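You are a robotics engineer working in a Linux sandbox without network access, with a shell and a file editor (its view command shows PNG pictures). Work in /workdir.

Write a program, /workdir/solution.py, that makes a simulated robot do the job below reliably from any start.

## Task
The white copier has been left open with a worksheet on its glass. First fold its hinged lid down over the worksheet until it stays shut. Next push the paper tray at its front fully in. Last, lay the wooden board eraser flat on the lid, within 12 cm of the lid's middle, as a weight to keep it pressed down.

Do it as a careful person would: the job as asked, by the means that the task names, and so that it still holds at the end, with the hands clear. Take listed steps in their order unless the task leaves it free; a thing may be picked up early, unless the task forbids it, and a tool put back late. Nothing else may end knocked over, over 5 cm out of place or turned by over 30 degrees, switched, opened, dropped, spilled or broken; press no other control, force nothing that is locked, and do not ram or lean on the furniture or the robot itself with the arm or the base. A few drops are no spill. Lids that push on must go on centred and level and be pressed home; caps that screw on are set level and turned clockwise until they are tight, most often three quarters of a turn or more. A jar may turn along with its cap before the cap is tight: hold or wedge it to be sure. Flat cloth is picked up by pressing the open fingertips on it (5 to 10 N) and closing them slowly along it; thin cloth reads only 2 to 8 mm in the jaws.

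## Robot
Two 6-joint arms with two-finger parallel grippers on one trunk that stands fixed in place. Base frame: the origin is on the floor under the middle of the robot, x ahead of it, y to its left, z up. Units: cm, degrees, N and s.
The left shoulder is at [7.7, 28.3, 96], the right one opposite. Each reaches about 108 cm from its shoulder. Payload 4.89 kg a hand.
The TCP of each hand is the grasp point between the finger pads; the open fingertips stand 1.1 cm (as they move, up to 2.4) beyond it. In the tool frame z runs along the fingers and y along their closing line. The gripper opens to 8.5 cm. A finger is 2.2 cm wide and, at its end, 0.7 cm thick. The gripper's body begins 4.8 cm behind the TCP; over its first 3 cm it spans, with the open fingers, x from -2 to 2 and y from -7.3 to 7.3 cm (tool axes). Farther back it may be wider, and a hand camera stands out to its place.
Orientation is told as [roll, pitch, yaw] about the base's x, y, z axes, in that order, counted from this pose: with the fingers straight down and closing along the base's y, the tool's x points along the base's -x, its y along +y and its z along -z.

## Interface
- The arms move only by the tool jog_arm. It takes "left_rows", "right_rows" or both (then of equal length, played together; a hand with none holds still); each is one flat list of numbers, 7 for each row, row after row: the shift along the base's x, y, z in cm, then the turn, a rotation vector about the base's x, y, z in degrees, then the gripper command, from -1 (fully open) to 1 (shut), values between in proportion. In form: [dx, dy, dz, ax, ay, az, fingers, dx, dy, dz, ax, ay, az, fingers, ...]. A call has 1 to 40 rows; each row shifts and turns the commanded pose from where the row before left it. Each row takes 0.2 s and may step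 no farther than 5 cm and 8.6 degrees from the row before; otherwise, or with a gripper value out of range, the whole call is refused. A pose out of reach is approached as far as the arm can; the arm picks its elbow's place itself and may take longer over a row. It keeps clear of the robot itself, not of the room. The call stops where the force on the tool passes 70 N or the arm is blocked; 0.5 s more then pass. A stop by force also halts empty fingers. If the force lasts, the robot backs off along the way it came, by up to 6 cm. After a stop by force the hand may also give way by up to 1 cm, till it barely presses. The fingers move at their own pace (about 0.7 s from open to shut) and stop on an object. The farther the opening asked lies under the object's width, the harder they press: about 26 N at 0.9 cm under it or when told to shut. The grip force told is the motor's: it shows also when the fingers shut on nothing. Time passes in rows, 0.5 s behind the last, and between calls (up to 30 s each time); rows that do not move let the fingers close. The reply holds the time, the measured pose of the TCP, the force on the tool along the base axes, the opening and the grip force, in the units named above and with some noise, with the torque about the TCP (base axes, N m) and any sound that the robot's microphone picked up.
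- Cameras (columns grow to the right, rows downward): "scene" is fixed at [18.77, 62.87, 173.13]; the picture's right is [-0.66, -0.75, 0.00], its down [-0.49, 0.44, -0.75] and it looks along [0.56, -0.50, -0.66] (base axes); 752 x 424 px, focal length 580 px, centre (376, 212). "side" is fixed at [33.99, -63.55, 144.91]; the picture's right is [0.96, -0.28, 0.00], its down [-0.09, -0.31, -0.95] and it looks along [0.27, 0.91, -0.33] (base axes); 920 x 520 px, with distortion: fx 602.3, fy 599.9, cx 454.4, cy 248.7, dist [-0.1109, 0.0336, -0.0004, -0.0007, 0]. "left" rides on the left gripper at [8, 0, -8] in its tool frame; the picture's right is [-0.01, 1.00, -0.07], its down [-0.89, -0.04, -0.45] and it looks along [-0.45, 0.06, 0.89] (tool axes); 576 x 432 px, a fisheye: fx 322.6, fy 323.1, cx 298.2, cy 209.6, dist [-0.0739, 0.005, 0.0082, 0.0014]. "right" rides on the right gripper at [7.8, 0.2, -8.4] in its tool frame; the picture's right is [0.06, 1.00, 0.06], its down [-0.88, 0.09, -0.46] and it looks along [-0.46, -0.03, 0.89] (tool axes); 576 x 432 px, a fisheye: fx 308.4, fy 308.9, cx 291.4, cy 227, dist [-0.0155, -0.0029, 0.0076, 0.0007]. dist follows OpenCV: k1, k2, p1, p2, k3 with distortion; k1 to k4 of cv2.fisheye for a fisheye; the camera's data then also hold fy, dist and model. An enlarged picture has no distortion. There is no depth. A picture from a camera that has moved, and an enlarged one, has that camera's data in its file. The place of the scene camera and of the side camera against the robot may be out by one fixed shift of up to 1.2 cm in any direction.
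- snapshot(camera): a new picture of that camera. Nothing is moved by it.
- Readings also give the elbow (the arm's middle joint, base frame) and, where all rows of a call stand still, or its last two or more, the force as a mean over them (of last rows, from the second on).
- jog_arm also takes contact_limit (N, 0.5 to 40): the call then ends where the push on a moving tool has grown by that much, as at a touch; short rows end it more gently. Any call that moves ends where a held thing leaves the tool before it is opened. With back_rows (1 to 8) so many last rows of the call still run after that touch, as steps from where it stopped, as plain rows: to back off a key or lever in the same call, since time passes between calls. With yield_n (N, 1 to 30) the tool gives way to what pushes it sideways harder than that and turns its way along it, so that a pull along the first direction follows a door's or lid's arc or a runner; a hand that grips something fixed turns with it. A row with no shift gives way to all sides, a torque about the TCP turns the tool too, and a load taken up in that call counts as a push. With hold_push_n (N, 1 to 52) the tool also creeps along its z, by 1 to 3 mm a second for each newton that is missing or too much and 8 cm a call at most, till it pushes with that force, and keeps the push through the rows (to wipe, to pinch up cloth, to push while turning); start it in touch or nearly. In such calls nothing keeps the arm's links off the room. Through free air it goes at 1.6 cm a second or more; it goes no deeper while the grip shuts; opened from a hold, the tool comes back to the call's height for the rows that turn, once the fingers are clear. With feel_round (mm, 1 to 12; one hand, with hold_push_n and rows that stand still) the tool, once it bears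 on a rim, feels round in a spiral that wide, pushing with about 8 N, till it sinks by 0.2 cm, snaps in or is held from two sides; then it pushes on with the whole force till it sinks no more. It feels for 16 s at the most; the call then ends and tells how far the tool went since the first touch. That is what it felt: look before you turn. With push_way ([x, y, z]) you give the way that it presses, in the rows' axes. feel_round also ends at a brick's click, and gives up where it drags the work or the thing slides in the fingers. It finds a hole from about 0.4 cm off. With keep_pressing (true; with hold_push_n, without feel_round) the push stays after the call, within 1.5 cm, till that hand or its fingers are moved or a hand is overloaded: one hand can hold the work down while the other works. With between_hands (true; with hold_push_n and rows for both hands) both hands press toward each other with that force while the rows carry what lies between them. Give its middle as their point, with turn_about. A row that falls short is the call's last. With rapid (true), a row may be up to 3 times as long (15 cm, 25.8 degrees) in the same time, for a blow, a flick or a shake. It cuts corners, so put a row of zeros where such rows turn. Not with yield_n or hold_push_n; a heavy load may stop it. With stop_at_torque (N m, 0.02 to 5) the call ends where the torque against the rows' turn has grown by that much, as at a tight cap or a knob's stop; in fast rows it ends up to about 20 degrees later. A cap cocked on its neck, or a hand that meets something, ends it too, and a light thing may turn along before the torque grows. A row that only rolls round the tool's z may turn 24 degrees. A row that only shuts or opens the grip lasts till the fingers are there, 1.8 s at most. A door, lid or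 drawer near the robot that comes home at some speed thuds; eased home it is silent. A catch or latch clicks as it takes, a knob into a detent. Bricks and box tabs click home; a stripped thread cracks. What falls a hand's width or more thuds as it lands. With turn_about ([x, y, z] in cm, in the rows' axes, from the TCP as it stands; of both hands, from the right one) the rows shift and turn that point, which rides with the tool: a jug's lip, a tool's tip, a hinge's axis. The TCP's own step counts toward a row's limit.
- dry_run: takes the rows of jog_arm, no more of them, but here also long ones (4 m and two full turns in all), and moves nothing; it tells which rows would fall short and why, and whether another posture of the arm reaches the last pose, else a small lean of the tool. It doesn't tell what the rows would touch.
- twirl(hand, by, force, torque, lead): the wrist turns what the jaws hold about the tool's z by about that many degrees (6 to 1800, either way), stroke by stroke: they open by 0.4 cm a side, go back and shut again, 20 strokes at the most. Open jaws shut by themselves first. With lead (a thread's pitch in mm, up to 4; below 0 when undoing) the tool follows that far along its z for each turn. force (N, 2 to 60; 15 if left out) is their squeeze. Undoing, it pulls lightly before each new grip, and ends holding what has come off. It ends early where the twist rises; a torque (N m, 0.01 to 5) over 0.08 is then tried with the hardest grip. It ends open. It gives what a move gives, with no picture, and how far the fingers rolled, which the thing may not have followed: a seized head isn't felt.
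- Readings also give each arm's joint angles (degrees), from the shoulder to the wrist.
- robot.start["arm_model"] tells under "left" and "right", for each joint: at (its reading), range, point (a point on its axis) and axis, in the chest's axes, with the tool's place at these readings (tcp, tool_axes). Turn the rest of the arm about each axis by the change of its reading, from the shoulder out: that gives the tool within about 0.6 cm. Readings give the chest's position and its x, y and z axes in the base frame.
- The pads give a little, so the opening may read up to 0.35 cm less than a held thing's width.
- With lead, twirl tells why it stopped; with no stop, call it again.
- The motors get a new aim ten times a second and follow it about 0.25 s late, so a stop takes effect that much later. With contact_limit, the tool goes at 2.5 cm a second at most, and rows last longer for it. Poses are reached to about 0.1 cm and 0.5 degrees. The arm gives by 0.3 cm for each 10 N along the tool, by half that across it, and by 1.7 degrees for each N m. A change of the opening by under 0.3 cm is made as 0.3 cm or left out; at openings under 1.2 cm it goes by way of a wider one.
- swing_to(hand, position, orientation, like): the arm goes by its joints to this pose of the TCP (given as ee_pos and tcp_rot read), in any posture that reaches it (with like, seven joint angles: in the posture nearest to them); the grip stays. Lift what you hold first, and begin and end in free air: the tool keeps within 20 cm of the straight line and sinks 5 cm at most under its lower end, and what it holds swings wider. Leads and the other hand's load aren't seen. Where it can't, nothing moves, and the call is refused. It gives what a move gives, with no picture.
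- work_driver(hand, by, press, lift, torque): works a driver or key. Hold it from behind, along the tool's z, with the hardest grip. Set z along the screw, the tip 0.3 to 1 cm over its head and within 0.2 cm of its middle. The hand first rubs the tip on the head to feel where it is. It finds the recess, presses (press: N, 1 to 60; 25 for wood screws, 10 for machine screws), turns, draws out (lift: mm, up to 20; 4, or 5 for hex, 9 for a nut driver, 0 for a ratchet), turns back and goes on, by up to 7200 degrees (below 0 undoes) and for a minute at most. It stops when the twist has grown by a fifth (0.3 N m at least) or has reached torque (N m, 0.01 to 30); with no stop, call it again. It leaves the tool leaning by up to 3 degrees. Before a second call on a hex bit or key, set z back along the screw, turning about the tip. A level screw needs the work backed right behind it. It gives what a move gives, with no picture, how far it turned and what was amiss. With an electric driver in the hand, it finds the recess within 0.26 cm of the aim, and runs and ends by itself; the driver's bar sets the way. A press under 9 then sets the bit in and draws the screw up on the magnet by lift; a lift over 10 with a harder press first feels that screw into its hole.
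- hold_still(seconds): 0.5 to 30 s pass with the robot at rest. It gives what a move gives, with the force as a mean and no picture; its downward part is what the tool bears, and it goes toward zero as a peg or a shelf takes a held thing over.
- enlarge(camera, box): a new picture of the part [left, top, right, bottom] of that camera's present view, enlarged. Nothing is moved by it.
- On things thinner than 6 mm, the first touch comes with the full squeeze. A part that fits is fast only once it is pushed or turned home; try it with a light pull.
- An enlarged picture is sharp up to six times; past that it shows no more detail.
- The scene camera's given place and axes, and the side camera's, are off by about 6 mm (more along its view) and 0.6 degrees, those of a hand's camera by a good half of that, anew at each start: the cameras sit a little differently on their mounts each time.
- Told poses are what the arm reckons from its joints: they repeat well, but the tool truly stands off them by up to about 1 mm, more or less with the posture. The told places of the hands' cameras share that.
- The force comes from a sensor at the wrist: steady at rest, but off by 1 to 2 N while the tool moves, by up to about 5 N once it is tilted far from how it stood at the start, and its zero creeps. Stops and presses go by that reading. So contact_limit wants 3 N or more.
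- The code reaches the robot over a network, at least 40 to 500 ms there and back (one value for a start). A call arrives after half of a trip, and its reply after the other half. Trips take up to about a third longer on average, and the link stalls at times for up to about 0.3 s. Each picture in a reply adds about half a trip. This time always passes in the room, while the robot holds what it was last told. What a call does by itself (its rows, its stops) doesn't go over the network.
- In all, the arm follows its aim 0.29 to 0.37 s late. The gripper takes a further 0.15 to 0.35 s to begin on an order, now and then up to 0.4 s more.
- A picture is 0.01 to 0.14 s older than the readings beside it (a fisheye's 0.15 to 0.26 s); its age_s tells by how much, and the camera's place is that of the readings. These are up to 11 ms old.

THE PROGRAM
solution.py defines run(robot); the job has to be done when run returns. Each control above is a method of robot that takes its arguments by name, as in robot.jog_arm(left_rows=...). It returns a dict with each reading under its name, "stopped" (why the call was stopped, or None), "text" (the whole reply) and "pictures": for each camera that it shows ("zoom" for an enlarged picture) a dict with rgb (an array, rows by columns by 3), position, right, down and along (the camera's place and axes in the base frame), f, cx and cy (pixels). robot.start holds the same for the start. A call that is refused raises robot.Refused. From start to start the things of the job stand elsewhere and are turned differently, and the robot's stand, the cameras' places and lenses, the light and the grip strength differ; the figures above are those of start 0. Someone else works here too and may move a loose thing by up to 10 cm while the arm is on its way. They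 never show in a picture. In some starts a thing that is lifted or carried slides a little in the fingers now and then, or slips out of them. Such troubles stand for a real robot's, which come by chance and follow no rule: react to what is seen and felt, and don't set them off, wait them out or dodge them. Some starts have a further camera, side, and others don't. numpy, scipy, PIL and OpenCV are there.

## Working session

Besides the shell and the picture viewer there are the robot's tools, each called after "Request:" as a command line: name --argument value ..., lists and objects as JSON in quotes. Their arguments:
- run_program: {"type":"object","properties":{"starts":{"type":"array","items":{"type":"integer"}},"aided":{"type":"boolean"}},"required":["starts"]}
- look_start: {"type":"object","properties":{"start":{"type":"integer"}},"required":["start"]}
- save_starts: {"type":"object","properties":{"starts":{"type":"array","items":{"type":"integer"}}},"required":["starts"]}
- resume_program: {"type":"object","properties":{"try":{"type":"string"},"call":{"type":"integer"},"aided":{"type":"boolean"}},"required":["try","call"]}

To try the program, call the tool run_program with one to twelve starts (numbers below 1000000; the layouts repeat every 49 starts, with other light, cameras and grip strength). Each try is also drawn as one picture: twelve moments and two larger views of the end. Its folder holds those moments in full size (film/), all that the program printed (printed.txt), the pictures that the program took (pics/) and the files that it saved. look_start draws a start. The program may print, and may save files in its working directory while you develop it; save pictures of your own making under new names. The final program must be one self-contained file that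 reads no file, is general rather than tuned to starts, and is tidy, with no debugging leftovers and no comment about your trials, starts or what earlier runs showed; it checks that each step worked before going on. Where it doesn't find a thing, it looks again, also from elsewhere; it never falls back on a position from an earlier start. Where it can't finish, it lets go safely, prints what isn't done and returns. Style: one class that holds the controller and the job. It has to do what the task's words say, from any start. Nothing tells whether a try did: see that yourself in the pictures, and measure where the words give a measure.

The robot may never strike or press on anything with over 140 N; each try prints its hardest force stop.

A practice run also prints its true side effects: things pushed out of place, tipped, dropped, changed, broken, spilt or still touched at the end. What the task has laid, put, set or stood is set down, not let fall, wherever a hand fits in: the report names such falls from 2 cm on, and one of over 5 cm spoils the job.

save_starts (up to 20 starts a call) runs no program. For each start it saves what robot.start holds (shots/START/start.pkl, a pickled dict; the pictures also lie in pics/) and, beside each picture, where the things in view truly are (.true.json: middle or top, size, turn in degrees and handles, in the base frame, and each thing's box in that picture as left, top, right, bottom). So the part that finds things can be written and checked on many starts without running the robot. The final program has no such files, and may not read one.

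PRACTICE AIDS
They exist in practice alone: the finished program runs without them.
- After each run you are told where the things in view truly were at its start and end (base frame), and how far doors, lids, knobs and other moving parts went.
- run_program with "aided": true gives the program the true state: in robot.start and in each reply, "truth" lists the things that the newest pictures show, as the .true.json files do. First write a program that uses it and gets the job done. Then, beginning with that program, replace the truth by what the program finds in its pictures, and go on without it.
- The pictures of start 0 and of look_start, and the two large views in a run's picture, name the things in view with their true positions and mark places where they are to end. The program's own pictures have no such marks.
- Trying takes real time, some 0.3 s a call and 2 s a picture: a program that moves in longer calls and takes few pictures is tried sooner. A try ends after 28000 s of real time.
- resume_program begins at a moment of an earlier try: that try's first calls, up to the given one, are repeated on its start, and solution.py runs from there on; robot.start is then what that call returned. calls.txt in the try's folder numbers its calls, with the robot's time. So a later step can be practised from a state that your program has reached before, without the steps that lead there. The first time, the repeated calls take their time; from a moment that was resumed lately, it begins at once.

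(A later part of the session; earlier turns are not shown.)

```bash
cd /workdir && cat parts/00* parts/10* parts/15* parts/20*
```

```text
"""Shut the copier's lid, push its paper tray in and lay the board eraser on the lid.

The copier is found in the pictures, and all planning is done in its own frame: the origin is on
the lid's hinge, x runs from the copier's front to its back, y to the left and z up (cm, degrees).
"""
import itertools
from types import SimpleNamespace

import cv2
import numpy as np
from scipy.ndimage import gaussian_filter1d, map_coordinates
from scipy.optimize import least_squares, minimize
from scipy.spatial.transform import Rotation

X, Y, Z = np.eye(3)
HANDS = ("right", "left")
FINGERS_DOWN = np.diag([-1.0, 1.0, -1.0])

# The arms and their grippers.
UPPER_ARM, FOREARM, WRIST_ASIDE, WRIST_AHEAD, TOOL_LENGTH = 42.5, 39.2, 13.4, 10.0, 24.2
JOINTS_LOW = np.array([-160.0, -50.0, 16.0, -55.0, 35.0, -170.0])
JOINTS_HIGH = np.array([160.0, 105.0, 146.0, 260.0, 135.0, 170.0])
CM_PER_DEGREE = np.array([1.2, 1.2, 0.9, 0.45, 0.4, 0.15])
ARM_BALLS = 25  # so many balls outline an arm without its hand
WIDE_OPEN = 8.5
HALF_FINGER = 1.1
CLEARANCE, DRAG_HOVER, CARRY_HEIGHT = 4.5, 3.0, 3.5
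DRAG_PRESSES = (15.0, 22.0, 30.0)  # the next one is used once the fingertips have slipped
LEAST_ROOM = 0.45
SEAT_ERROR = np.array([0.3, 0.3, 0.5, 0.006, 0.006, 0.006])  # of a camera on its mount, in cm and radians

# The copier's build.
BODY = (-28.5, 0.9, -21.5, 21.5, -12.2, -2.45)  # boxes are: x from, to, y from, to, z from, to
LID = (-28.5, 0.0, -21.5, 13.5, -1.8, 0.0)
OUTPUT_SHELF = (-36.0, -28.0, -13.0, 13.0, -9.3, -8.6)
GLASS = (-23.95, -1.1, -19.45, 10.95, -2.3, -2.3)
COPY_KEY, KEY_RADIUS = np.array([-22.5, 17.2, -1.95]), 1.45
CORNER_RADIUS = 0.6
LID_PRESS_RADIUS = 26.3
LID_HALF_OPEN = 45.0
LID_MIDDLE = np.array([-14.4, -4.0, 0.0])
TRAY_HANDLE = np.array([-35.5, 0.0, -10.3])
SHELF_Z, SHELF_FRICTION = -12.2, 0.5
SHELF = (-27.0, 2.5, -33.7, 45.0, -14.0, SHELF_Z)
STRIP_SIGHT = np.array([-16.0, -23.5, -8.8])  # in view from wherever the shelf right of the copier is

# What stands round it.
COPIER_BOX = (-28.7, 1.0, -21.5, 21.5, -40.0, 0.0)
ROOM = np.array([
    (-29.5, 9.0, -33.7, 45.0, -200.0, -13.7),      # shelf, lowered to let the fingertips near
    (-29.0, 9.0, 23.0, 200.0, -200.0, 6.0),        # things on the left
    (3.0, 90.0, -200.0, 200.0, -200.0, 200.0),     # back wall
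    (-0.5, 9.0, -34.0, -25.0, -20.0, 4.5),         # plug
    (-1.5, 9.0, 42.0, 200.0, 14.0, 200.0),         # picture on the back wall
    (-57.5, 90.0, -200.0, -43.1, -200.0, 200.0),   # side wall
    (-42.3, -6.2, -60.0, -40.4, 26.4, 200.0),      # pictures on the side wall
    (-34.0, -15.0, -60.0, -34.5, -200.0, -12.5),   # bag
    (-74.0, 0.0, -200.0, -49.0, -200.0, 200.0),    # window bay
    (-92.0, 0.0, -200.0, -62.0, -200.0, 200.0),
    (-200.0, 0.0, -200.0, -80.0, -200.0, 200.0),
])
TRUNK = np.array([(-16.0, 19.0, -58.0, 58.0, 0.0, 82.0), (-16.0, -2.0, -6.0, 6.0, 0.0, 190.0)])

# The eraser: a wooden block on a felt pad.
ERASER = np.array([11.0, 4.6, 3.4])
WOOD, EDGE_RADIUS = (-5.5, 5.5, -2.3, 2.3, -0.5, 1.7), 0.5
NARROW_GRIP = 4.2  # below this opening it is held by its top and its felt, as when it lay on its side
TIPPED = 55.0  # turned so far from its side, it settles on its felt
LYING = np.array([3, 3, 0.05, 0.002, 0.002, 0.6])  # how free its pose is as it lies, in cm and radians
GRIPPED = np.array([1.5, 0.5, 1.0, 0.12, 0.2, 0.04])  # and between the fingers
SWELL = 0.05  # how much larger or smaller it may look all round


class CopierJob:
    """The controller of both arms and the job that they do."""

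    def __init__(self, robot):
        self.robot = robot
        self.reading = robot.start
        self.origin, self.axes = np.zeros(3), np.eye(3)
        chest = np.array(robot.start["chest position"])
        self.base = {h: chest + robot.start["arm_model"][h]["point"][0] for h in HANDS}
        self.opening = {h: min(robot.start[h + "_opening"], WIDE_OPEN) for h in HANDS}
        self.asked = dict(self.opening)
        self.mount = {}
        for hand in HANDS:
            picture, (place, turn) = robot.start["pictures"][hand], self.pose(hand)
            self.mount[hand] = ((picture["position"] - place) @ turn, picture["along"] @ turn)
        self.camera_error = {name: np.zeros(6) for name in robot.start["pictures"]}
        self.known_seats, self.room = (0.0, 1.0), ROOM
        self.white = {name: np.full(3, 210.0) for name in self.camera_error}
        self.home = {h: self.joints(h) for h in HANDS}
        self.lid_angle, self.tray_out = LID_HALF_OPEN, 0.0
        self.eraser = self.felt_height = None
        self.held, self.loose, self.views, self.surveyed = {}, [], [], set()
        self.working = HANDS[0]
        self.random = np.random.default_rng(0)

    # ---------------------------------------------------------------- geometry

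    @staticmethod
    def turn(axes, degrees):
        """Rotation matrices for turns about the named fixed axes, in their order."""
        return Rotation.from_euler(axes, degrees, degrees=True).as_matrix()

    @staticmethod
    def angle(one, two):
        """The angle between rotation matrices."""
        return np.degrees(Rotation.from_matrix(two @ np.swapaxes(one, -1, -2)).magnitude())

    @staticmethod
    def grid(*values):
        """All combinations of the values, one in each row."""
        return np.array(list(itertools.product(*values)), float)

    @staticmethod
    def box_distance(points, boxes):
        """The signed distance from each point to the nearest of the boxes."""
        x, y, z = np.moveaxis(points, -1, 0).astype(np.float32, order="C")
        nearest = np.full(x.shape, np.inf, np.float32)
        for x0, x1, y0, y1, z0, z1 in np.asarray(boxes, np.float32):
            out = [np.maximum(lo - v, v - hi) for v, lo, hi in ((x, x0, x1), (y, y0, y1), (z, z0, z1))]
            inside = np.minimum(np.maximum(np.maximum(out[0], out[1]), out[2]), 0)
            nearest = np.minimum(nearest, np.sqrt(sum(np.maximum(o, 0) ** 2 for o in out)) + inside)
        return nearest.astype(float)

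    @staticmethod
    def hidden(points, eyes, boxes):
        """Whether any of the boxes stands between each point and its eye."""
        way = eyes - points + 1e-9
        covered = np.zeros(way.shape[:-1], bool)
        for box in np.asarray(boxes):
            one, two = (box[::2] - points) / way, (box[1::2] - points) / way
            covered |= np.maximum(np.minimum(one, two).max(-1), 0) < np.minimum(np.maximum(one, two).min(-1), 1)
        return covered

    @staticmethod
    def outline(box, radius, eye, spacing):
        """Points on the outline of a box with rounded edges as the eye sees it, and the ways out there."""
        middle, half = np.mean(np.reshape(box, (3, 2)), 1), np.diff(box)[::2] / 2 - radius
        points, ways = [], []
        for axis, one, two in itertools.product(range(3), (-1, 1), (-1, 1)):
            run, sides = np.roll(X, axis), np.roll((0, one, two), axis)
            marks = np.linspace(-half[axis], half[axis], 2 * int(2 * half[axis] / spacing) + 3)[1::2]
            edge = middle + sides * half + np.outer(marks, run)
            out = np.cross(edge - eye, run)
            out *= (np.sign(out @ sides) / np.linalg.norm(out, axis=1))[:, None]
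            on_outline = (out * sides >= 0).all(1)
            points.append((edge + radius * out)[on_outline])
            ways.append(out[on_outline])
        return np.concatenate(points), np.concatenate(ways)

    @staticmethod
    def solve(rows, misses, spreads, prior_misses, prior_spreads):
        """The step that best explains the misses, with little heed of those that disagree with the rest."""
        step = np.zeros(len(prior_spreads))
        for tolerance in (8, 4, 2, 1, 1):
            weights = 1 / (spreads ** 2 + ((misses - rows @ step) / tolerance) ** 2) * spreads
            weighted = rows * weights[:, None] ** 2
            step = np.linalg.solve(weighted.T @ rows + np.diag(prior_spreads ** -2.0),
                                   weighted.T @ misses + prior_misses / prior_spreads ** 2)
        return step

    # ---------------------------------------------------------------- pictures

    def look(self, camera):
        return self.view(camera, self.robot.snapshot(camera=camera)["pictures"][camera])

    def look_round(self):
        return [self.look(camera) for camera in self.camera_error]

    def view(self, camera, picture):
        """A picture, with the state of things as it was taken and a mask of what the robot leaves free."""
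        view = dict(picture, camera=camera, lid_angle=self.lid_angle, colours=picture["rgb"].astype(np.float32))
        free = np.zeros(picture["rgb"].shape[:2], np.uint8)
        free[3:-3, 3:-3] = 1
        if camera in HANDS:
            rows, columns = np.indices(free.shape)
            free[np.hypot(columns - view["cx"], rows - view["cy"]) > 0.97 * view["f"]] = 0
        lens, axes = self.eye(view)
        for hand in HANDS:
            place, turn = self.pose(hand)
            centres, radii = self.bulk(hand, self.joints(hand))
            balls = self.finger_balls(self.opening[hand])
            centres = np.vstack([np.delete(centres[0], -2, 0), place + balls[:, :3] @ turn.T])
            radii = np.append(np.delete(radii, -2), balls[:, 3])
            distances = np.linalg.norm(centres - lens, axis=1)
            ahead = ((centres - lens) @ axes[2] > 0.4 * distances) & (distances > radii + 1)
            sizes = view["f"] * radii[ahead] / np.sqrt(distances[ahead] ** 2 - radii[ahead] ** 2)
            for pixel, size in zip(self.project(view, centres[ahead]), sizes):
                cv2.circle(free, np.clip(pixel, -9999, 9999).astype(int).tolist(), int(size) + 2, 0, -1)
        return dict(view, free=free)

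    def eye(self, view):
        """The camera's place and its axes (rows: right, down, along), corrected by what is known of its seat."""
        axes, error = np.array([view["right"], view["down"], view["along"]]), self.camera_error[view["camera"]]
        return ((view["position"] + error[:3] @ axes - self.origin) @ self.axes,
                Rotation.from_rotvec(-error[3:]).as_matrix() @ axes @ self.axes)

    def project(self, view, points):
        """Where points show in a picture, as column and row."""
        lens, axes = self.eye(view)
        x, y, z = np.moveaxis((points - lens) @ axes.T, -1, 0)
        if view.get("model") == "fisheye":
            radius = np.hypot(x, y) + 1e-9
            angle = np.minimum(np.arctan2(radius, z), 1.3)
            scale = angle * np.polyval([*view["dist"][::-1], 1], angle ** 2) / radius
            x, y = x * scale, y * scale
        else:
            depth = np.maximum(z, 0.75 * np.hypot(x, y) + 1e-9)
            x, y = x / depth, y / depth
            k1, k2, p1, p2, k3 = view.get("dist", np.zeros(5))
            square = x * x + y * y
            scale = np.polyval([k3, k2, k1, 1], square) + 2 * (p1 * y + p2 * x)
            x, y = x * scale + p2 * square, y * scale + p1 * square
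        return np.stack([view["f"] * x + view["cx"], view.get("fy", view["f"]) * y + view["cy"]], -1) - 0.5

    def sample(self, view, image, points):
        """The image's values where the points show, and which of them lie in the picture's free part."""
        pixels = np.moveaxis(self.project(view, points), -1, 0)[::-1]
        return map_coordinates(image, pixels, order=1), map_coordinates(view["free"], pixels, order=0) > 0

    def profiles(self, view, image, points, ways, reach):
        """Values across edges, four to a pixel; which edges are in free view; the size of a pixel there."""
        pixel = np.linalg.norm(points - self.eye(view)[0], axis=-1) / view["f"]
        marks = np.arange(-reach, reach + 0.1, 0.25)[:, None]
        values, free = self.sample(view, image, points[..., None, :] + marks * (pixel[..., None] * ways)[..., None, :])
        return values, free.all(-1), pixel

    def edges(self, view, image, points, ways, reach):
        """How far out from each point the image falls off, whether it clearly does, and a pixel's size there."""
        values, free, pixel = self.profiles(view, image, points, ways, reach + 3)
        steepest = gaussian_filter1d(values, 3, order=1)[:, 12:-12].argmin(1)
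        inside, outside = (values[np.arange(len(values)), steepest + offset] for offset in (0, 24))
        clear = free & (outside < 0.7 * inside - 12) & (steepest > 0) & (steepest < 8 * reach)
        return (steepest / 4 - reach) * pixel, clear, pixel

    # ---------------------------------------------------------------- seeing the copier

    def spot_copier(self, views):
        """Set the frame roughly, by the pattern of the open copier's top: dark glass, white deck, green key."""
        self.origin, self.axes = np.zeros(3), np.eye(3)
        yaws, patterns = np.arange(-90, 91, 4), []
        for yaw in yaws:
            spots = self.grid(range(-36, 37), range(-36, 37), [0]).reshape(73, 73, 3) @ self.turn("z", yaw) + LID_MIDDLE
            glass, deck = (self.box_distance(spots, [(*box[:4], -99, 99)]) for box in (GLASS, BODY))
            key = np.linalg.norm((spots - COPY_KEY)[..., :2], axis=-1)
            parts = [(glass > 0.5) & (deck < 0) & (key > 2), (glass < 0) & ((glass > -1) | (spots[..., 0] > -6)),
                     (deck > 0.5) & (deck < 3) & (abs(spots[..., 0] + 18) < 10), key < 2, (key > 3) & (key < 4.5)]
            white, dark, beside, green, plain = (part / part.sum() for part in parts)
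            patterns.append(np.dstack([white - 0.7 * dark - 0.3 * beside, 0.5 * (green - plain)]).astype(np.float32))
        images = []
        for view in views:
            colours = view["colours"] / np.percentile(view["colours"][::4, ::4], 90, axis=(0, 1))
            red, green, blue = np.moveaxis(colours, -1, 0)
            images.append((np.clip(2.5 * colours.min(-1) - 0.9, -0.5, 0.5),
                           np.clip(4 * (green - np.maximum(red, blue)) / (green + 0.2), 0, 1)))
        floor, found = self.grid(range(0, 170), range(-130, 131), [0]).reshape(170, -1, 3), []
        for height in np.arange(76, 108, 2):
            plane = np.zeros((*floor.shape[:2], 2), np.float32)
            for (view, pair), layer in itertools.product(zip(views, images), range(2)):
                plane[..., layer] += np.multiply(*self.sample(view, pair[layer], floor + height * Z))
            for yaw, pattern in zip(yaws, patterns):
                _, score, _, (column, row) = cv2.minMaxLoc(cv2.matchTemplate(plane, pattern, cv2.TM_CCORR))
                found.append((score, yaw, floor[row + 36, column + 36] + (height - GLASS[5]) * Z))
        _, yaw, middle = max(found, key=lambda option: option[0])
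        self.axes = self.turn("z", yaw)
        self.origin = middle - self.axes @ LID_MIDDLE

    def behind_lid(self, view, points):
        hinge = self.turn("y", view["lid_angle"])
        return self.hidden(points @ hinge, self.eye(view)[0] @ hinge, [LID])

    def copier_edges(self, view):
        """Points at which the copier's white gives way to something darker, and the ways across there."""
        lens = self.eye(view)[0]
        round_key = self.turn("z", np.arange(0, 360, 24)[:, None]) @ X
        points, ways = [COPY_KEY + KEY_RADIUS * round_key], [-round_key]
        if view["lid_angle"]:
            corners = self.grid(GLASS[:2], GLASS[2:4], GLASS[5:])[[0, 2, 3, 1]]
            for start, end in zip(corners, np.roll(corners, -1, 0)):
                points.append(np.linspace(start, end, 20)[1:-1])
                ways.append(np.tile(np.cross(Z, end - start), (18, 1)))
        points, ways = np.concatenate(points), np.concatenate(ways)
        ways = np.cross(np.cross(Z, ways), lens - points)
        ways /= np.linalg.norm(ways, axis=1, keepdims=True)
        shown = ~self.behind_lid(view, points) & (lens[2] > 4)
        points, ways = points[shown], ways[shown]
        solids = {BODY} if view["lid_angle"] else {BODY, LID}
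        for solid in solids:
            rim, out = self.outline(solid, CORNER_RADIUS, lens, 2.5 if view["lid_angle"] else 1.2)
            bare = ~self.hidden(2 * rim - lens, lens, [*solids - {solid}, OUTPUT_SHELF])
            bare &= (rim[:, 0] < -3) & (rim[:, 2] > SHELF_Z + 1) & (np.linalg.norm(rim - lens, axis=1) > 8)
            if view["lid_angle"]:
                bare &= ~self.behind_lid(view, rim)
            points, ways = np.vstack([points, rim[bare]]), np.vstack([ways, out[bare]])
        return points, ways

    def fit_copier(self, views=(), reaches=(6, 3)):
        """Adjust the frame and the cameras' seats to the copier's edges in all views kept so far.

        Returns the share of the expected edge points that are found where the fit has them.
        """
        self.views += views
        cameras = list(self.camera_error)
        seats, doubt = self.known_seats
        spreads = np.concatenate([[3, 3, 3 if self.felt_height is None else 0.05, 0.1],
                                  *(doubt * SEAT_ERROR * (0.55 if camera in HANDS else 1.5) for camera in cameras)])
        for reach in reaches:
            rows, misses, pixels, expected = [], [], [], 20
            for view in self.views:
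                (points, ways), (lens, axes) = self.copier_edges(view), self.eye(view)
                miss, clear, pixel = self.edges(view, view["colours"].min(-1), points, ways, reach)
                row = np.zeros((len(points), len(spreads)))
                row[:, :4] = np.column_stack([ways, np.cross(points, ways)[:, 2]])
                first = 4 + 6 * cameras.index(view["camera"])
                row[:, first:first + 6] = -np.hstack([ways @ axes.T, np.cross(points - lens, ways) @ axes.T])
                expected += self.sample(view, view["free"], points)[1].sum()
                rows.append(row[clear])
                misses.append(miss[clear])
                pixels.append(pixel[clear])
            rows, misses, pixels = map(np.concatenate, (rows, misses, pixels))
            lower = 0 if self.felt_height is None else self.origin[2] - self.felt_height
            drift = np.concatenate(list(self.camera_error.values())) - seats
            step = self.solve(rows, misses, np.hypot(pixels, 0.12), -np.append([0, 0, lower, 0], drift), spreads)
            self.origin = self.origin + self.axes @ step[:3]
            self.axes = self.axes @ self.turn("z", np.degrees(step[3]))
            for camera, change in zip(cameras, step[4:].reshape(-1, 6)):
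                self.camera_error[camera] += change
        return (abs(misses - rows @ step) < 1.5 * pixels + 0.1).sum() / expected

    def refit_copier(self, views):
        """Fit the frame to new views alone, for a copier that has given way. Returns how far back it went."""
        before, self.views = self.origin, []
        self.known_seats = np.concatenate(list(self.camera_error.values())), 0.3
        self.fit_copier(views, (20, 14, 10, 6, 3))
        slide = (self.origin - before) @ self.axes[:, 0]
        self.room = self.room - (slide, slide, 0, 0, 0, 0)
        return slide

    def balanced(self, view):
        """The picture's colours as shares of the copier's white, as this camera last saw it from above."""
        spots = self.grid(range(-26, 0, 3), range(-20, 21, 3), [-1])
        columns, rows = self.project(view, spots)[self.sample(view, view["free"], spots)[1]].T.astype(int)
        if len(rows) > 20 and self.eye(view)[0][2] > 12:
            colours = view["colours"][rows, columns]
            pale = colours.min(1)
            self.white[view["camera"]] = np.maximum(colours[pale >= np.percentile(pale, 75)].mean(0), 30)
        return view["colours"] / self.white[view["camera"]]

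    def see_lid(self, views):
        """The angle at which the lid's outline shows best, with nothing dark inside it."""
        angles = np.arange(0, 84, 1.5)
        scores, face = np.zeros(len(angles)), self.grid(range(-27, -4, 2), range(-20, 13, 3), [-1])
        for view in views:
            pale = self.balanced(view).min(-1)
            for index, hinge in enumerate(self.turn("y", angles[:, None])):
                rim, out = self.outline(LID, CORNER_RADIUS, self.eye(view)[0] @ hinge, 1.0)
                values, free, _ = self.profiles(view, pale, rim @ hinge.T, out @ hinge.T, 4.5)
                slopes = gaussian_filter1d(gaussian_filter1d(np.log(values + 0.1), 3, order=1), 1.5, axis=0)
                scores[index] += (np.tanh(abs(slopes[free & (rim[:, 0] < -10), 12:-12]).max(1) / 0.012) - 0.4).sum()
                values, free = self.sample(view, pale, face @ hinge.T)
                scores[index] -= (free & (values < 0.3)).sum()
        return angles[scores.argmax()]

    def see_tray(self, views):
        """How far out the tray stands: as far as it is white along the way of its handle. None if that is hidden."""
        slides = np.arange(0, 25, 0.2)
        points = TRAY_HANDLE - self.grid(slides, range(-3, 4), [0]).reshape(len(slides), -1, 3)
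        votes = np.zeros(len(slides))
        for view in views:
            colours, lens = self.balanced(view), self.eye(view)[0]
            values, free = self.sample(view, 2 * colours.min(-1) - colours.max(-1), points)
            free &= ~self.hidden(points, lens, np.array([BODY, OUTPUT_SHELF]) + (-0.5, 0.5) * 3)
            free &= ~self.behind_lid(view, points) & ((lens - points) @ (Z + 0.6 * X) > 0)
            votes += (np.clip(6 * (values - 0.45), -1, 1) * free).sum(1)
        front = np.cumsum(votes).argmax()
        return slides[front] if votes[front:front + 8].sum() < -15 else None
    # ---------------------------------------------------------------- seeing the eraser

    def warmth(self, view):
        """An image in which wood is bright, and both the black shelf and the white copier are dark."""
        if "warmth" not in view:
            red, _, blue = np.moveaxis(cv2.GaussianBlur(self.balanced(view), (0, 0), 0.6), -1, 0)
            view["warmth"] = 340 * (red - blue) / (red + 0.6)
        return view["warmth"]

    def spot_eraser(self, views, support, roll):
        """Likely poses of the eraser on the shelf or the lid, lying on its felt or rolled onto its side."""
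        face = self.turn("x", roll)
        height, wood = abs(face[2]) @ ERASER, np.mean(WOOD[4:]) * Z
        top = self.grid(np.arange(-38, 12, 0.4), np.arange(-44, 54, 0.4), [support[5] + height]).reshape(125, -1, 3)
        patch = self.grid(range(-19, 20), range(-19, 20), [0]).reshape(39, 39, 3) * 0.4
        plane, found = 0, []
        for view in views:
            lens = self.eye(view)[0]
            values, free = self.sample(view, self.warmth(view), top)
            behind = top + (top - lens) * (height + 0.1) / (lens[2] - top[..., 2:])
            free &= ~self.hidden(top, lens, [BODY, LID]) & (self.box_distance(behind, [support]) < 0)
            plane = plane + np.float32(np.clip(values / 60, 0, 1) - 0.5) * free
        for heading in self.turn("z", np.arange(0, 180, 5)[:, None]):
            beyond = self.box_distance(patch @ heading @ face + wood, [WOOD])
            pattern = np.float32(beyond < 0) - np.float32(0.6) * ((beyond > 0) & (beyond < 1.5))
            _, score, _, (column, row) = cv2.minMaxLoc(cv2.matchTemplate(plane, pattern, cv2.TM_CCORR))
            found.append((score, top[row + 19, column + 19] - height / 2 * Z, heading))
        _, middle, heading = max(found, key=lambda option: option[0])
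        return [(middle + 1.3 * heading @ aside - axes @ wood * (1, 1, 0), axes)
                for axes in (heading @ self.turn("x", way) for way in {roll, -roll}) for aside in (0 * X, X, -X, Y, -Y)]

    def wood_outline(self, eye):
        """The outline of the wood in the eraser's own frame; from the felt's side only its near flank shows."""
        box = np.array(WOOD)
        if eye[2] < WOOD[4]:
            box[2:4] = np.sign(eye[1]) * (WOOD[3] - EDGE_RADIUS) + np.array([-EDGE_RADIUS, EDGE_RADIUS])
        return self.outline(box, EDGE_RADIUS, eye, 0.5)

    def fit_eraser(self, views, eraser, spreads=LYING, reaches=(1.2, 0.8, 0.4, 0.2)):
        """Adjust a pose of the eraser to the outline of its wood.

        Returns the pose, how many points of the outline are shown, the share of them that agrees, a score,
        and the backing: how many hold the pose in the direction in which it is least certain.
        """
        (middle, axes), moved = eraser, np.zeros(7)
        order = [0, 2, 1, 3, 5, 4] if self.on_side(axes) else list(range(6))
        for reach in reaches:
            rows, misses, pixels, expected = [], [], [], 0
            for view in views:
                lens = self.eye(view)[0]
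                rim, out = self.wood_outline((lens - middle) @ axes)
                points, ways = middle + (rim + moved[6] * out) @ axes.T, out @ axes.T
                span = int(reach * view["f"] / np.linalg.norm(lens - middle)) + 2
                miss, clear, pixel = self.edges(view, self.warmth(view), points, ways, span)
                values, shown, _ = self.profiles(view, self.warmth(view), points, ways, span + 3)
                shown &= ~self.hidden(points + 0.3 * ways, lens, [BODY, LID])
                expected += (shown & (clear | (values[:, -1] < 40))).sum()
                rows.append(np.column_stack([out, np.cross(rim, out), np.ones(len(rim))])[clear & shown])
                misses.append(miss[clear & shown])
                pixels.append(pixel[clear & shown])
            rows, misses, pixels = map(np.concatenate, (rows, misses, pixels))
            step = self.solve(rows, misses, np.hypot(pixels, 0.12), -moved, np.append(spreads[order], SWELL))
            middle, axes = middle + axes @ step[:3], axes @ Rotation.from_rotvec(step[3:6]).as_matrix()
            moved += step
        agreeing = rows[abs(misses - rows @ step) < pixels + 0.15][:, order[:2]]
        share = len(agreeing) / (expected + 2)
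        return SimpleNamespace(pose=(middle, axes), shown=expected, share=share, score=share ** 2 * expected,
                               backing=np.linalg.eigvalsh(agreeing.T @ agreeing)[0])

    def see_eraser(self, views, trusted=False):
        """Note where the views show the eraser. A trusted pose is kept unless they speak against it."""
        guesses = [self.eraser] if self.eraser else []
        for support, roll in itertools.product((SHELF, LID), (0, 90)):
            guesses += self.spot_eraser(views, support, roll)
        fits = [self.fit_eraser(views, guess) for guess in guesses]
        for fit in fits:
            if self.box_distance(self.eraser_points(fit.pose), [COPIER_BOX]).min() < -0.7:
                fit.score = 0.0
            elif self.on_side(fit.pose[1]):
                fit.score *= 0.6 + 0.35 * self.felt_shown(views[-1], fit.pose)
        top = max(fit.score for fit in fits)
        sure = [fit for fit in fits if fit.share > 0.58 and fit.backing > 2.5 and fit.score > 0.8 * top]
        if sure:
            self.note_eraser(max(sure, key=lambda fit: fit.score).pose)
        elif not trusted or (fits[0].shown > 10 and fits[0].share < 0.4):
            self.note_eraser(None)

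    def felt_shown(self, view, eraser):
        """The share of the felt's upper side that looks dark grey, for an eraser that lies on its side."""
        middle, axes = eraser
        points = middle + self.grid(range(-5, 6), [0], (-1.3, -0.9)) @ axes.T + ERASER[1] / 2 * Z
        values, free = self.sample(view, self.balanced(view)[..., 2], points)
        return np.mean(free & (values > 0.09) & (values < 0.4))

    @staticmethod
    def on_side(axes):
        return abs(axes[2, 2]) < 0.7

    def eraser_points(self, eraser):
        """Points along the eraser's four long edges."""
        middle, axes = eraser
        return middle + (self.grid((-1, -0.5, 0, 0.5, 1), (-1, 1), (-1, 1)) * ERASER / 2) @ axes.T

    def note_eraser(self, eraser):
        """Remember where the eraser lies, so that the arms go round it."""
        self.eraser, self.loose = eraser, []
        if eraser is not None:
            half = abs(eraser[1]) @ ERASER / 2
            self.loose = [np.column_stack([eraser[0] - half, eraser[0] + half]).ravel()]

    def see_held(self, hand):
        """Check how the eraser sits in the fingers: it may have slid or swung between them."""
        views, (place, turn), (middle, axes) = [self.look(hand)], self.pose(hand), self.held[hand]
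        faces = sorted(axes @ self.turn("x", [[0], [90], [180], [270]]), key=lambda face: face[2, 2])
        faces = faces[1:3] if self.opening[hand] < NARROW_GRIP else faces[:1]
        best = max((self.fit_eraser(views, (place + turn @ middle, turn @ face), GRIPPED / 15) for face in faces),
                   key=lambda fit: fit.score)
        if best.share < 0.78:
            pads = (self.finger_reach(self.opening[hand]) - 1.5) * Z
            guesses = [(place + turn @ (pads + swing @ (middle - pads)), turn @ swing @ face)
                       for swing in self.turn("y", np.arange(-60, 61, 15)[:, None]) for face in faces]
            moved = max((self.fit_eraser(views, guess, GRIPPED) for guess in guesses),
                        key=lambda fit: fit.score - self.apart(fit.pose, best.pose))
            if moved.share > max(best.share + 0.1, 0.6):
                best = moved
        self.held[hand] = (best.pose[0] - place) @ turn, turn.T @ best.pose[1]
```

```bash
cd /workdir && cat parts/30* parts/40* parts/45*
```

```text
    # ---------------------------------------------------------------- the arms' model

    def pose(self, hand):
        """The TCP's measured place and axes."""
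        place = (np.array(self.reading[hand + "_ee_pos"]) - self.origin) @ self.axes
        return place, self.axes.T @ self.turn("xyz", self.reading[hand + "_tcp_rot"]) @ FINGERS_DOWN

    def joints(self, hand):
        return np.delete(np.array(self.reading[hand + "_joint angles"], float), 2)

    def force(self, hand):
        return np.array(self.reading[hand + "_ft_force"]) @ self.axes

    def forward(self, hand, joints):
        """For rows of joint angles: the TCP's places and axes, and balls that fill the arm."""
        side = 1 if hand == "right" else -1
        pan, lift, bend, nod, swing, roll = np.radians(np.atleast_2d(joints)).T[..., None]
        out = (np.cos(pan) * X + side * np.sin(pan) * Y) @ self.axes
        inward = side * np.cross(Z, out)
        base = (self.base[hand] - self.origin) @ self.axes
        upper = UPPER_ARM * (np.sin(lift) * out + np.cos(lift) * Z)
        fore = FOREARM * (np.sin(lift + bend) * out + np.cos(lift + bend) * Z)
        ahead = np.cos(nod - lift - bend) * out + np.sin(nod - lift - bend) * Z
        z = np.cos(swing) * inward + side * np.sin(swing) * np.cross(inward, ahead)
        x = -np.cos(roll) * ahead - side * np.sin(roll) * np.cross(z, ahead)
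        elbow, wrist = base + upper, base + upper + fore
        centre = wrist + WRIST_ASIDE * inward + WRIST_AHEAD * ahead
        balls = [(base + 13.8 * inward + t * upper, 7.0) for t in (0, 0.25, 0.5, 0.75, 1)]
        balls += [(elbow + 1.5 * inward + 0.06 * fore, 7.7)]
        balls += [(elbow + 0.7 * inward + t * fore, 5.0) for t in np.linspace(0.2, 0.9, 8)]
        balls += [(wrist - 1.7 * inward - 0.17 * fore, 5.0), (wrist - 0.3 * inward + 0.02 * fore, 5.2)]
        balls += [(wrist + t * inward, 5.2) for t in (5, 10, 14.5)]
        balls += [(centre - t * ahead, 5.2) for t in (5, -1)]
        balls += [(centre + t * z, radius) for t, radius in ((-1.5, 5.2), (3, 5.2), (8, 4.6), (11.5, 4.0))]
        return (centre + TOOL_LENGTH * z, np.stack([x, np.cross(z, x), z], -1),
                np.stack([b[0] for b in balls], 1), np.array([b[1] for b in balls]))

    def inverse(self, hand, places, turns):
        """Joint angles (elbow up) for poses of the TCP, and which of them the arm can take."""
        side = 1 if hand == "right" else -1
        places = np.atleast_2d(places)
        turns = self.axes @ np.broadcast_to(turns, (len(places), 3, 3))
        x, z = turns[..., 0], turns[..., 2]
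        centre = places @ self.axes.T + self.origin - self.base[hand] - TOOL_LENGTH * z
        aside = WRIST_ASIDE / np.hypot(centre[:, 0], centre[:, 1])
        pan = side * np.arctan2(centre[:, 1], centre[:, 0]) - np.arcsin(np.minimum(aside, 1))
        out = np.outer(np.cos(pan), X) + np.outer(side * np.sin(pan), Y)
        inward = side * np.cross(Z, out)
        ahead = side * np.cross(z, inward)
        ahead /= np.linalg.norm(ahead, axis=1, keepdims=True) + 1e-9
        wrist = centre - WRIST_AHEAD * ahead
        far, high = (wrist * out).sum(1), wrist[:, 2]
        cosine = (far ** 2 + high ** 2 - UPPER_ARM ** 2 - FOREARM ** 2) / (2 * UPPER_ARM * FOREARM)
        bend = np.arccos(np.clip(cosine, -1, 1))
        lift = np.arctan2(far, high) - np.arctan2(FOREARM * np.sin(bend), UPPER_ARM + FOREARM * np.cos(bend))
        nod = lift + bend + np.arctan2(ahead[:, 2], (ahead * out).sum(1))
        swing = np.arccos(np.clip((z * inward).sum(1), -1, 1))
        roll = side * np.arctan2((np.cross(x, ahead) * z).sum(1), -(x * ahead).sum(1))
        joints = np.degrees(np.stack([pan, lift, bend, nod, swing, roll], 1))
        return joints, (aside < 0.6) & np.all((joints > JOINTS_LOW) & (joints < JOINTS_HIGH), 1)

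    @staticmethod
    def finger_reach(opening):
        """How far the fingertips stand beyond the TCP."""
        return np.sqrt(5.75 ** 2 - (opening / 2 - 0.57) ** 2) - 3.3

    def linkage(self, opening):
        """Points (y, z in the tool frame) along the outer link of a finger."""
        swung = np.arccos((opening / 2 - 0.57) / 5.75) - 1.002
        knuckle = 3.06 + 3.18 * np.cos(swung), -8.35 + 3.18 * np.sin(swung)
        return np.linspace((opening / 2 + 2.55, self.finger_reach(opening) - 5.1), knuckle, 5)

    def finger_balls(self, opening):
        """Balls (x, y, z, radius in the tool frame) that amply cover the fingers in a picture."""
        half, tip, link = opening / 2, self.finger_reach(opening), self.linkage(opening)
        root = half + 0.75, tip - 4.45
        spine = np.vstack([np.linspace((half + 0.35, tip - 0.3), root, 7), np.linspace(root, (1.3, -7.5), 7), link,
                           np.linspace((0, -7), link[-1], 5), np.linspace(root, link[2], 4)])
        return np.array([(x, side * y, z, 0.8) for y, z in spine for x in (-0.8, 0.1, 0.95) for side in (-1, 1)])

    def hand_balls(self, hand, opening):
        """Balls (x, y, z, radius in the tool frame) that outline the gripper and what it holds."""
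        half, tip = opening / 2, self.finger_reach(opening)
        quarter = [(HALF_FINGER, half + 0.75, tip, 0), (0.6, half + 1.0, tip - 1.3, 0.45),
                   (0.7, half + 1.1, tip - 3.3, 0.5), (1.1, half + 0.75, tip - 4.45, 0.6),
                   (0, 1.2, -6.6, 2.0), (0.8, 2.0, -8.8, 2.3)]
        quarter += [(0.85, y, z, 0.62) for y, z in self.linkage(opening)]
        balls = [(a * x, b * y, z, r) for x, y, z, r in quarter for a in (-1, 1) for b in (-1, 1)]
        lens, along = self.mount[hand]
        balls += [(*(lens - 1.9 * along), 2.1), (5.8, 0, -11.2, 1.3)]
        balls += [(-4.15, y, z, 1.3) for y in (-1.4, 1.4) for z in (-9.0, -11.6)]
        if hand in self.held:
            balls += [(*point, 0) for point in self.eraser_points(self.held[hand])]
        return np.array(balls)

    def bulk(self, hand, joints):
        """A coarse set of balls for a whole arm with its hand."""
        place, turn, centres, radii = self.forward(hand, joints)
        ends = [place + turn @ point for point in ((0, 0, -4), self.mount[hand][0])]
        return np.concatenate([centres, np.stack(ends, 1)], 1), np.append(radii, (7.5, 3.5))

    def gaps(self, hand, joints, opening=None, other=None):
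        """The free space round each ball of the arm; other is the other arm's bulk, if it counts."""
        place, turn, centres, radii = self.forward(hand, joints)
        balls = self.hand_balls(hand, self.opening[hand] if opening is None else opening)
        centres = np.concatenate([centres, place[:, None] + balls[:, :3] @ turn.transpose(0, 2, 1)], 1)
        tray = (TRAY_HANDLE[0] - self.tray_out, -28, -13, 13, SHELF_Z, -9.8)
        boxes = [COPIER_BOX, OUTPUT_SHELF, tray, *self.room, *([] if other is None else self.loose)]
        gaps = np.minimum(self.box_distance(centres, boxes),
                          self.box_distance(centres @ self.axes.T + self.origin, TRUNK))
        if self.lid_angle:
            lid = np.add(LID, (-1.6, 0, 0, 0, -0.5, 0.5))
            gaps = np.minimum(gaps, self.box_distance(centres @ self.turn("y", self.lid_angle), [lid]))
        gaps -= np.append(radii, balls[:, 3])
        if other is None:
            return gaps
        (own, own_radii), (theirs, their_radii) = self.bulk(hand, joints), other
        flat = theirs.reshape(-1, 3)
        squares = (own ** 2).sum(-1)[..., None] + (flat ** 2).sum(-1) - 2 * own @ flat.T
        apart = (np.sqrt(np.maximum(squares, 0)) - np.tile(their_radii, len(theirs))).min(-1)
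        return np.concatenate([gaps, apart - own_radii - 3.0], 1)

    def room_at(self, hand, places, turns, opening=None):
        """The least free space round the arm at each pose; far below zero where it can't reach."""
        joints, possible = self.inverse(hand, places, turns)
        room = np.full(len(joints), -99.0)
        if possible.any():
            room[possible] = self.gaps(hand, joints[possible], opening).min(1)
        return room

    # ---------------------------------------------------------------- planning and moving

    @staticmethod
    def other(hand):
        return "left" if hand == "right" else "right"

    @staticmethod
    def resample(path, spacing):
        """The path through joint space in even steps; the spacing may differ from leg to leg."""
        legs = np.linalg.norm(np.diff(path, axis=0) * CM_PER_DEGREE, axis=1)
        along = np.append(0, np.cumsum(legs / spacing + 1e-9))
        marks = np.linspace(0, along[-1], int(np.ceil(along[-1])) + 2)
        return np.stack([np.interp(marks, along, angles) for angles in np.transpose(path)], 1)

    def relax(self, hand, path, other, berth):
        """Bend a path, with its ends fixed, till it keeps the berth from all things where it can."""
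        first = path * CM_PER_DEGREE
        tangent = first[2:] - first[:-2]
        tangent /= np.linalg.norm(tangent, axis=1, keepdims=True) + 1e-9
        probes = np.vstack([np.zeros(6), 0.02 * np.eye(6)])

        def across(vectors):
            return vectors - tangent * (vectors * tangent).sum(1, keepdims=True)

        def crowding(joints):
            gaps = self.gaps(hand, joints, other=other)
            least = gaps.min(1)
            least -= 0.15 * np.log(np.exp((least[:, None] - gaps) / 0.15).sum(1))
            beyond = np.maximum(JOINTS_LOW - joints, 0) + np.maximum(joints - JOINTS_HIGH, 0)
            return (4 * np.maximum(2 - least, 0) ** 2 + 0.08 * np.maximum(berth - least, 0) ** 2
                    + (beyond ** 2).sum(1))

        def cost(values):
            shift = across(values.reshape(-1, 6))
            tried = (first[1:-1] + shift)[:, None] + probes
            crowd = crowding(tried.reshape(-1, 6) / CM_PER_DEGREE).reshape(-1, 7)
            steps = np.diff(np.pad(shift, ((1, 1), (0, 0))), axis=0)
            slope = (crowd[:, 1:] - crowd[:, :1]) / 0.02 - np.diff(steps, axis=0) + 0.01 * shift
            return crowd[:, 0].sum() + 0.5 * (steps ** 2).sum() + 0.005 * (shift ** 2).sum(), across(slope).ravel()

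        found = minimize(cost, np.zeros(tangent.size), jac=True, method="L-BFGS-B", options={"maxfun": 50})
        return (first + np.pad(across(found.x.reshape(-1, 6)), ((1, 1), (0, 0)))) / CM_PER_DEGREE

    def gate(self, hand, joints):
        """For a hand down beside the copier, the postures that lead it up and out over the lid."""
        place, turn = (value[0] for value in self.forward(hand, joints)[:2])
        if place[1] > LID[2] or place[0] < -36 or place[2] > 12:
            return []
        way, possible = self.inverse(hand, [(*place[:2], max(place[2], 4)), (place[0] - 3, -18, 10)], turn)
        return list(way[possible])

    def plan(self, hand, goal, vias=None, berth=8.0):
        """A clear path of joint angles from where the arm is to the goal."""
        start = self.joints(hand)
        other = self.bulk(self.other(hand), self.joints(self.other(hand)))
        enough = min(self.gaps(hand, [start, goal], other=other).min(), 1.8) - 0.3
        out, back = self.gate(hand, start), self.gate(hand, goal)[::-1]
        detours = ([start, *out][-1] + [*back, goal][0]) / 2 + self.random.normal((0, -25, 10, -15, 0, 0), 12, (7, 6))
        routes = [[], *[out + back] * bool(out or back),
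                  *([*out, detour, *back] for detour in np.clip(detours, JOINTS_LOW, JOINTS_HIGH))]
        tried = []
        for route in routes[bool(out) != bool(back):] if vias is None else [vias]:
            path = self.relax(hand, self.resample([start, *route, goal], 3.0), other, berth)
            tried.append((self.gaps(hand, self.resample(path, 0.7), other=other).min(), path))
            if tried[-1][0] >= enough:
                break
        room, path = max(tried, key=lambda option: option[0])
        if room < min(enough, 0.25):
            raise RuntimeError(f"the {hand} arm has no clear way")
        return path

    def rows(self, hand, places, turns):
        """The rows that take the hand from where it is through the poses."""
        place, turn = self.pose(hand)
        turns = np.concatenate([[turn], np.broadcast_to(turns, (len(places), 3, 3))])
        shifts = np.diff(np.vstack([place, places]), axis=0)
        spins = Rotation.from_matrix(turns[1:] @ turns[:-1].transpose(0, 2, 1)).as_rotvec(degrees=True)
        grip = np.full(len(places), 1 - 2 * self.asked[hand] / WIDE_OPEN)
        return {hand + "_rows": np.column_stack([shifts @ self.axes.T, spins @ self.axes.T, grip]).ravel().tolist()}

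    def jog(self, hand, places, turns, check=False, **options):
        """Go through the poses, a row for each. Returns why the arm was stopped, or None."""
        turns = np.broadcast_to(turns, (len(places), 3, 3))
        for part in np.array_split(np.arange(len(places)), -(-len(places) // 40)):
            rows = self.rows(hand, places[part], turns[part])
            if check and "fall short" in self.robot.dry_run(**rows)["text"]:
                return "the pose is out of reach"
            self.reading = self.robot.jog_arm(**rows, **options)
            self.opening[hand] = float(np.clip(self.reading[hand + "_opening"], 0, WIDE_OPEN))
            if self.reading["stopped"]:
                return self.reading["stopped"]
        return None

    def follow(self, hand, path, limit=None):
        """Follow a path of joint angles; the less room there is, the slower, and feeling for a touch."""
        fine = self.resample(path, 0.5)
        places, turns = self.forward(hand, fine)[:2]
        legs = np.linalg.norm(np.diff(fine, axis=0) * CM_PER_DEGREE, axis=1) + 1e-6
        spins = self.angle(turns[:-1], turns[1:])
        travel = np.max([np.linalg.norm(np.diff(places, axis=0), axis=1), spins / 2.1, legs / 1.6], 0)
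        pace = np.clip(0.45 * self.gaps(hand, fine).min(1)[1:], 0.5, 3.2)
        joints = self.resample(fine, pace * legs / travel)[1:]
        tight = (np.convolve(self.gaps(hand, joints).min(1) < 2.5, np.ones(3))[1:-1] > 0) | bool(limit)
        for part in np.split(np.arange(len(joints)), np.flatnonzero(np.diff(tight)) + 1):
            options = {"contact_limit": limit or 15} if tight[part[0]] else {}
            stopped = self.jog(hand, *self.forward(hand, joints[part])[:2], check=True, **options)
            if stopped:
                return stopped
        return None

    def go(self, hand, goal):
        """Take the arm to a posture through free air."""
        stopped = self.follow(hand, self.plan(hand, goal))
        if stopped or np.linalg.norm(self.pose(hand)[0] - self.forward(hand, goal)[0][0]) > 1.5:
            raise RuntimeError(f"the {hand} arm did not arrive ({stopped})")

    def between(self, start, end, count):
        """So many poses on the straight way from one pose to another, without the first."""
        share = np.arange(1, count + 1)[:, None] / count
        spin = Rotation.from_matrix(end[1] @ start[1].T).as_rotvec()
        return start[0] + share * (end[0] - start[0]), Rotation.from_rotvec(share * spin).as_matrix() @ start[1]

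    def line(self, hand, place, turn=None, step=0.8, **options):
        """Move straight to a pose, by step cm a row. Returns why the arm was stopped, or None."""
        start = self.pose(hand)
        turn = start[1] if turn is None else turn
        count = int(max(np.linalg.norm(place - start[0]), self.angle(start[1], turn) / 2.5) / step) + 1
        return self.jog(hand, *self.between(start, (place, turn), count), **options)

    def shift(self, hand, by, **options):
        return self.line(hand, self.pose(hand)[0] + by, **options)

    def set_jaws(self, hand, opening, rows=1):
        """Ask for an opening, reached evenly over so many rows, and wait for the fingers."""
        opening = min(opening, WIDE_OPEN)
        if abs(opening - self.asked[hand]) < 0.05:
            return
        ramp = np.append(np.linspace(self.opening[hand], opening, rows + 1)[1:], [opening] * 3)
        self.asked[hand] = opening
        flat = np.column_stack([np.zeros((len(ramp), 6)), 1 - 2 * ramp / WIDE_OPEN]).ravel().tolist()
        self.reading = self.robot.jog_arm(**{hand + "_rows": flat})
        self.opening[hand] = float(np.clip(self.reading[hand + "_opening"], 0, WIDE_OPEN))

    def make_way(self, hand, postures):
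        """Park the other arm where it is well clear of these postures of the working one."""
        idle = self.other(hand)
        needed, now = self.bulk(hand, postures), self.joints(idle)
        room_only = self.gaps(idle, now).shape[1]
        if self.gaps(idle, now, other=needed)[:, room_only:].min() > 7:
            return
        spots = np.array([(pan, lift, bend, lift + bend, 90, np.clip(now[5], -60, 60)) for pan, lift, bend
                          in self.grid(np.arange(-90, 51, 10), (-28, -15), (70, 90, 110))])
        both = self.bulk(hand, np.vstack([postures, self.joints(hand)]))
        merit = np.minimum(self.gaps(idle, spots, other=both).min(1), 14)
        merit -= 0.02 * np.linalg.norm((spots - now) * CM_PER_DEGREE, axis=1)
        self.go(idle, spots[merit.argmax()])

    def fingertip(self, turns, toward, opening=0.0):
        """From the TCP to the part of the fingertips that leads in a direction."""
        lead = np.clip(12 * (toward @ turns), -1, 1) * (HALF_FINGER, 0 if opening else 0.7, 0)
        return np.einsum("...ij,...j->...i", turns, lead + self.finger_reach(opening) * Z)

    def best_stroke(self, tips, turns, drawbacks, toward, least):
        """Of strokes (rows of fingertip places and tool axes) the roomiest: its hand and postures."""
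        turns = np.broadcast_to(turns, (*tips.shape, 3)).reshape(-1, 3, 3)
        places = tips.reshape(-1, 3) - self.fingertip(turns, toward)
        options = []
        for hand in HANDS:
            joints, possible = self.inverse(hand, places, turns)
            possible = possible.reshape(len(tips), -1).all(1)
            for path, drawback in zip(joints.reshape(len(tips), -1, 6)[possible], drawbacks[possible]):
                gaps = self.gaps(hand, path, 0.0)
                slack = np.minimum(path - JOINTS_LOW, JOINTS_HIGH - path).min()
                merit = 3 * min(gaps.min(), 1.1) + 0.3 * min(gaps[:, :ARM_BALLS].min(), 7) + 0.06 * min(slack, 12)
                if gaps.min() > least:
                    options.append((merit - drawback + 0.3 * (hand == "right"), hand, path))
        if not options:
            raise RuntimeError("neither arm reaches there")
        return max(options, key=lambda option: option[0])[1:]

    def begin_stroke(self, hand, path):
        self.make_way(hand, path)
        self.set_jaws(hand, 0.0)
        self.go(hand, path[0])

    def press_home(self, hand, way, home, limits, enough):
        """Press along a way, with rising force limits, till it gives no more or has gone far enough.

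        Returns how far short of home the fingertips stand.
        """
        def short():
            place, turn = self.pose(hand)
            return home - (place + self.fingertip(turn, way)) @ way

        self.shift(hand, (short() + 2.2) * way, step=0.12, contact_limit=limits[0])
        for limit in limits[1:]:
            before = short()
            if before < enough:
                break
            self.shift(hand, (max(before, 0) + 0.2 + limit / 25) * way, step=0.12, contact_limit=limit)
            if short() < 0.6 and before - short() < 0.15:
                break
        return short()
    # ---------------------------------------------------------------- going to look

    def viewpoints(self, hand, target, distance):
        """Postures from which the hand's camera sees the target past the fingers, and their merits."""
        lens, along = self.mount[hand]
        angles = self.grid(range(-150, 181, 30), range(-40, 41, 10), range(-40, 41, 10))
        turns = self.turn("zyx", angles) @ FINGERS_DOWN
        sights = turns @ self.turn("y", 8) @ along
        joints, possible = self.inverse(hand, target - distance * sights - turns @ lens, turns)
        possible &= ~self.hidden(target, target - distance * sights, [COPIER_BOX])
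        joints, sights = joints[possible], sights[possible]
        if not len(joints):
            return joints, np.zeros(0)
        travel = np.linalg.norm((joints - self.joints(hand)) * CM_PER_DEGREE, axis=1)
        room = self.gaps(hand, joints).min(1)
        return joints[room > 2], (np.minimum(room, 5) - travel / 60 - 8 * sights[:, 2])[room > 2]

    def survey(self, hand, target):
        """Look down on a place; the first time twice, with the hand turned about, to learn how its camera sits."""
        joints, merits = self.viewpoints(hand, target, 33)
        if not len(joints):
            return []
        chosen = [merits.argmax()]
        if hand not in self.surveyed:
            sides = self.forward(hand, joints)[1][:, :, 0]
            chosen.append((merits - 3 * sides @ sides[chosen[0]]).argmax())
        self.make_way(hand, joints[chosen])
        views = []
        for posture in joints[chosen]:
            self.go(hand, posture)
            views.append(self.look(hand))
        self.surveyed.add(hand)
        self.fit_copier(views)
        return views

    def find_copier(self):
        """Look ahead with both hands, and then to the sides, till the open copier is found."""
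        views = [self.view(camera, picture) for camera, picture in self.robot.start["pictures"].items()]
        for pitch, yaw in ((-20, 0), (-25, 30), (-25, -30), (-35, 0)):
            self.origin, self.axes = np.zeros(3), np.eye(3)
            for hand in HANDS:
                (place,), (turn,) = self.forward(hand, self.home[hand])[:2]
                tilted = self.turn("yz", (pitch, yaw)) @ turn
                place = place + (tilted - turn) @ Z * TOOL_LENGTH / 2
                if self.inverse(hand, place, tilted)[1][0]:
                    self.line(hand, place, tilted, step=2.0)
            views += self.look_round()
            self.views, self.camera_error = [], {camera: np.zeros(6) for camera in self.camera_error}
            self.spot_copier(views)
            if self.fit_copier(views, (12, 12, 8, 4, 3)) > 0.62:
                self.lid_angle = self.see_lid(views)
                for view in views:
                    view["lid_angle"] = self.lid_angle
                self.tray_out = self.see_tray(views)
                if self.tray_out is not None:
                    return
        raise RuntimeError("the copier is not to be seen")

    def find_eraser(self):
        """Look for the eraser beside the copier, on it and on its far side, with either hand."""
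        for target in (STRIP_SIGHT, STRIP_SIGHT - 4 * X - 2 * Y, LID_MIDDLE + Z, LID_MIDDLE + 36 * Y):
            for hand in sorted(HANDS, key=lambda h: (h not in self.surveyed, h != self.working)):
                views = self.survey(hand, target)
                if views:
                    self.see_eraser(views)
                if self.eraser:
                    return
        raise RuntimeError("the eraser is not to be seen")
```

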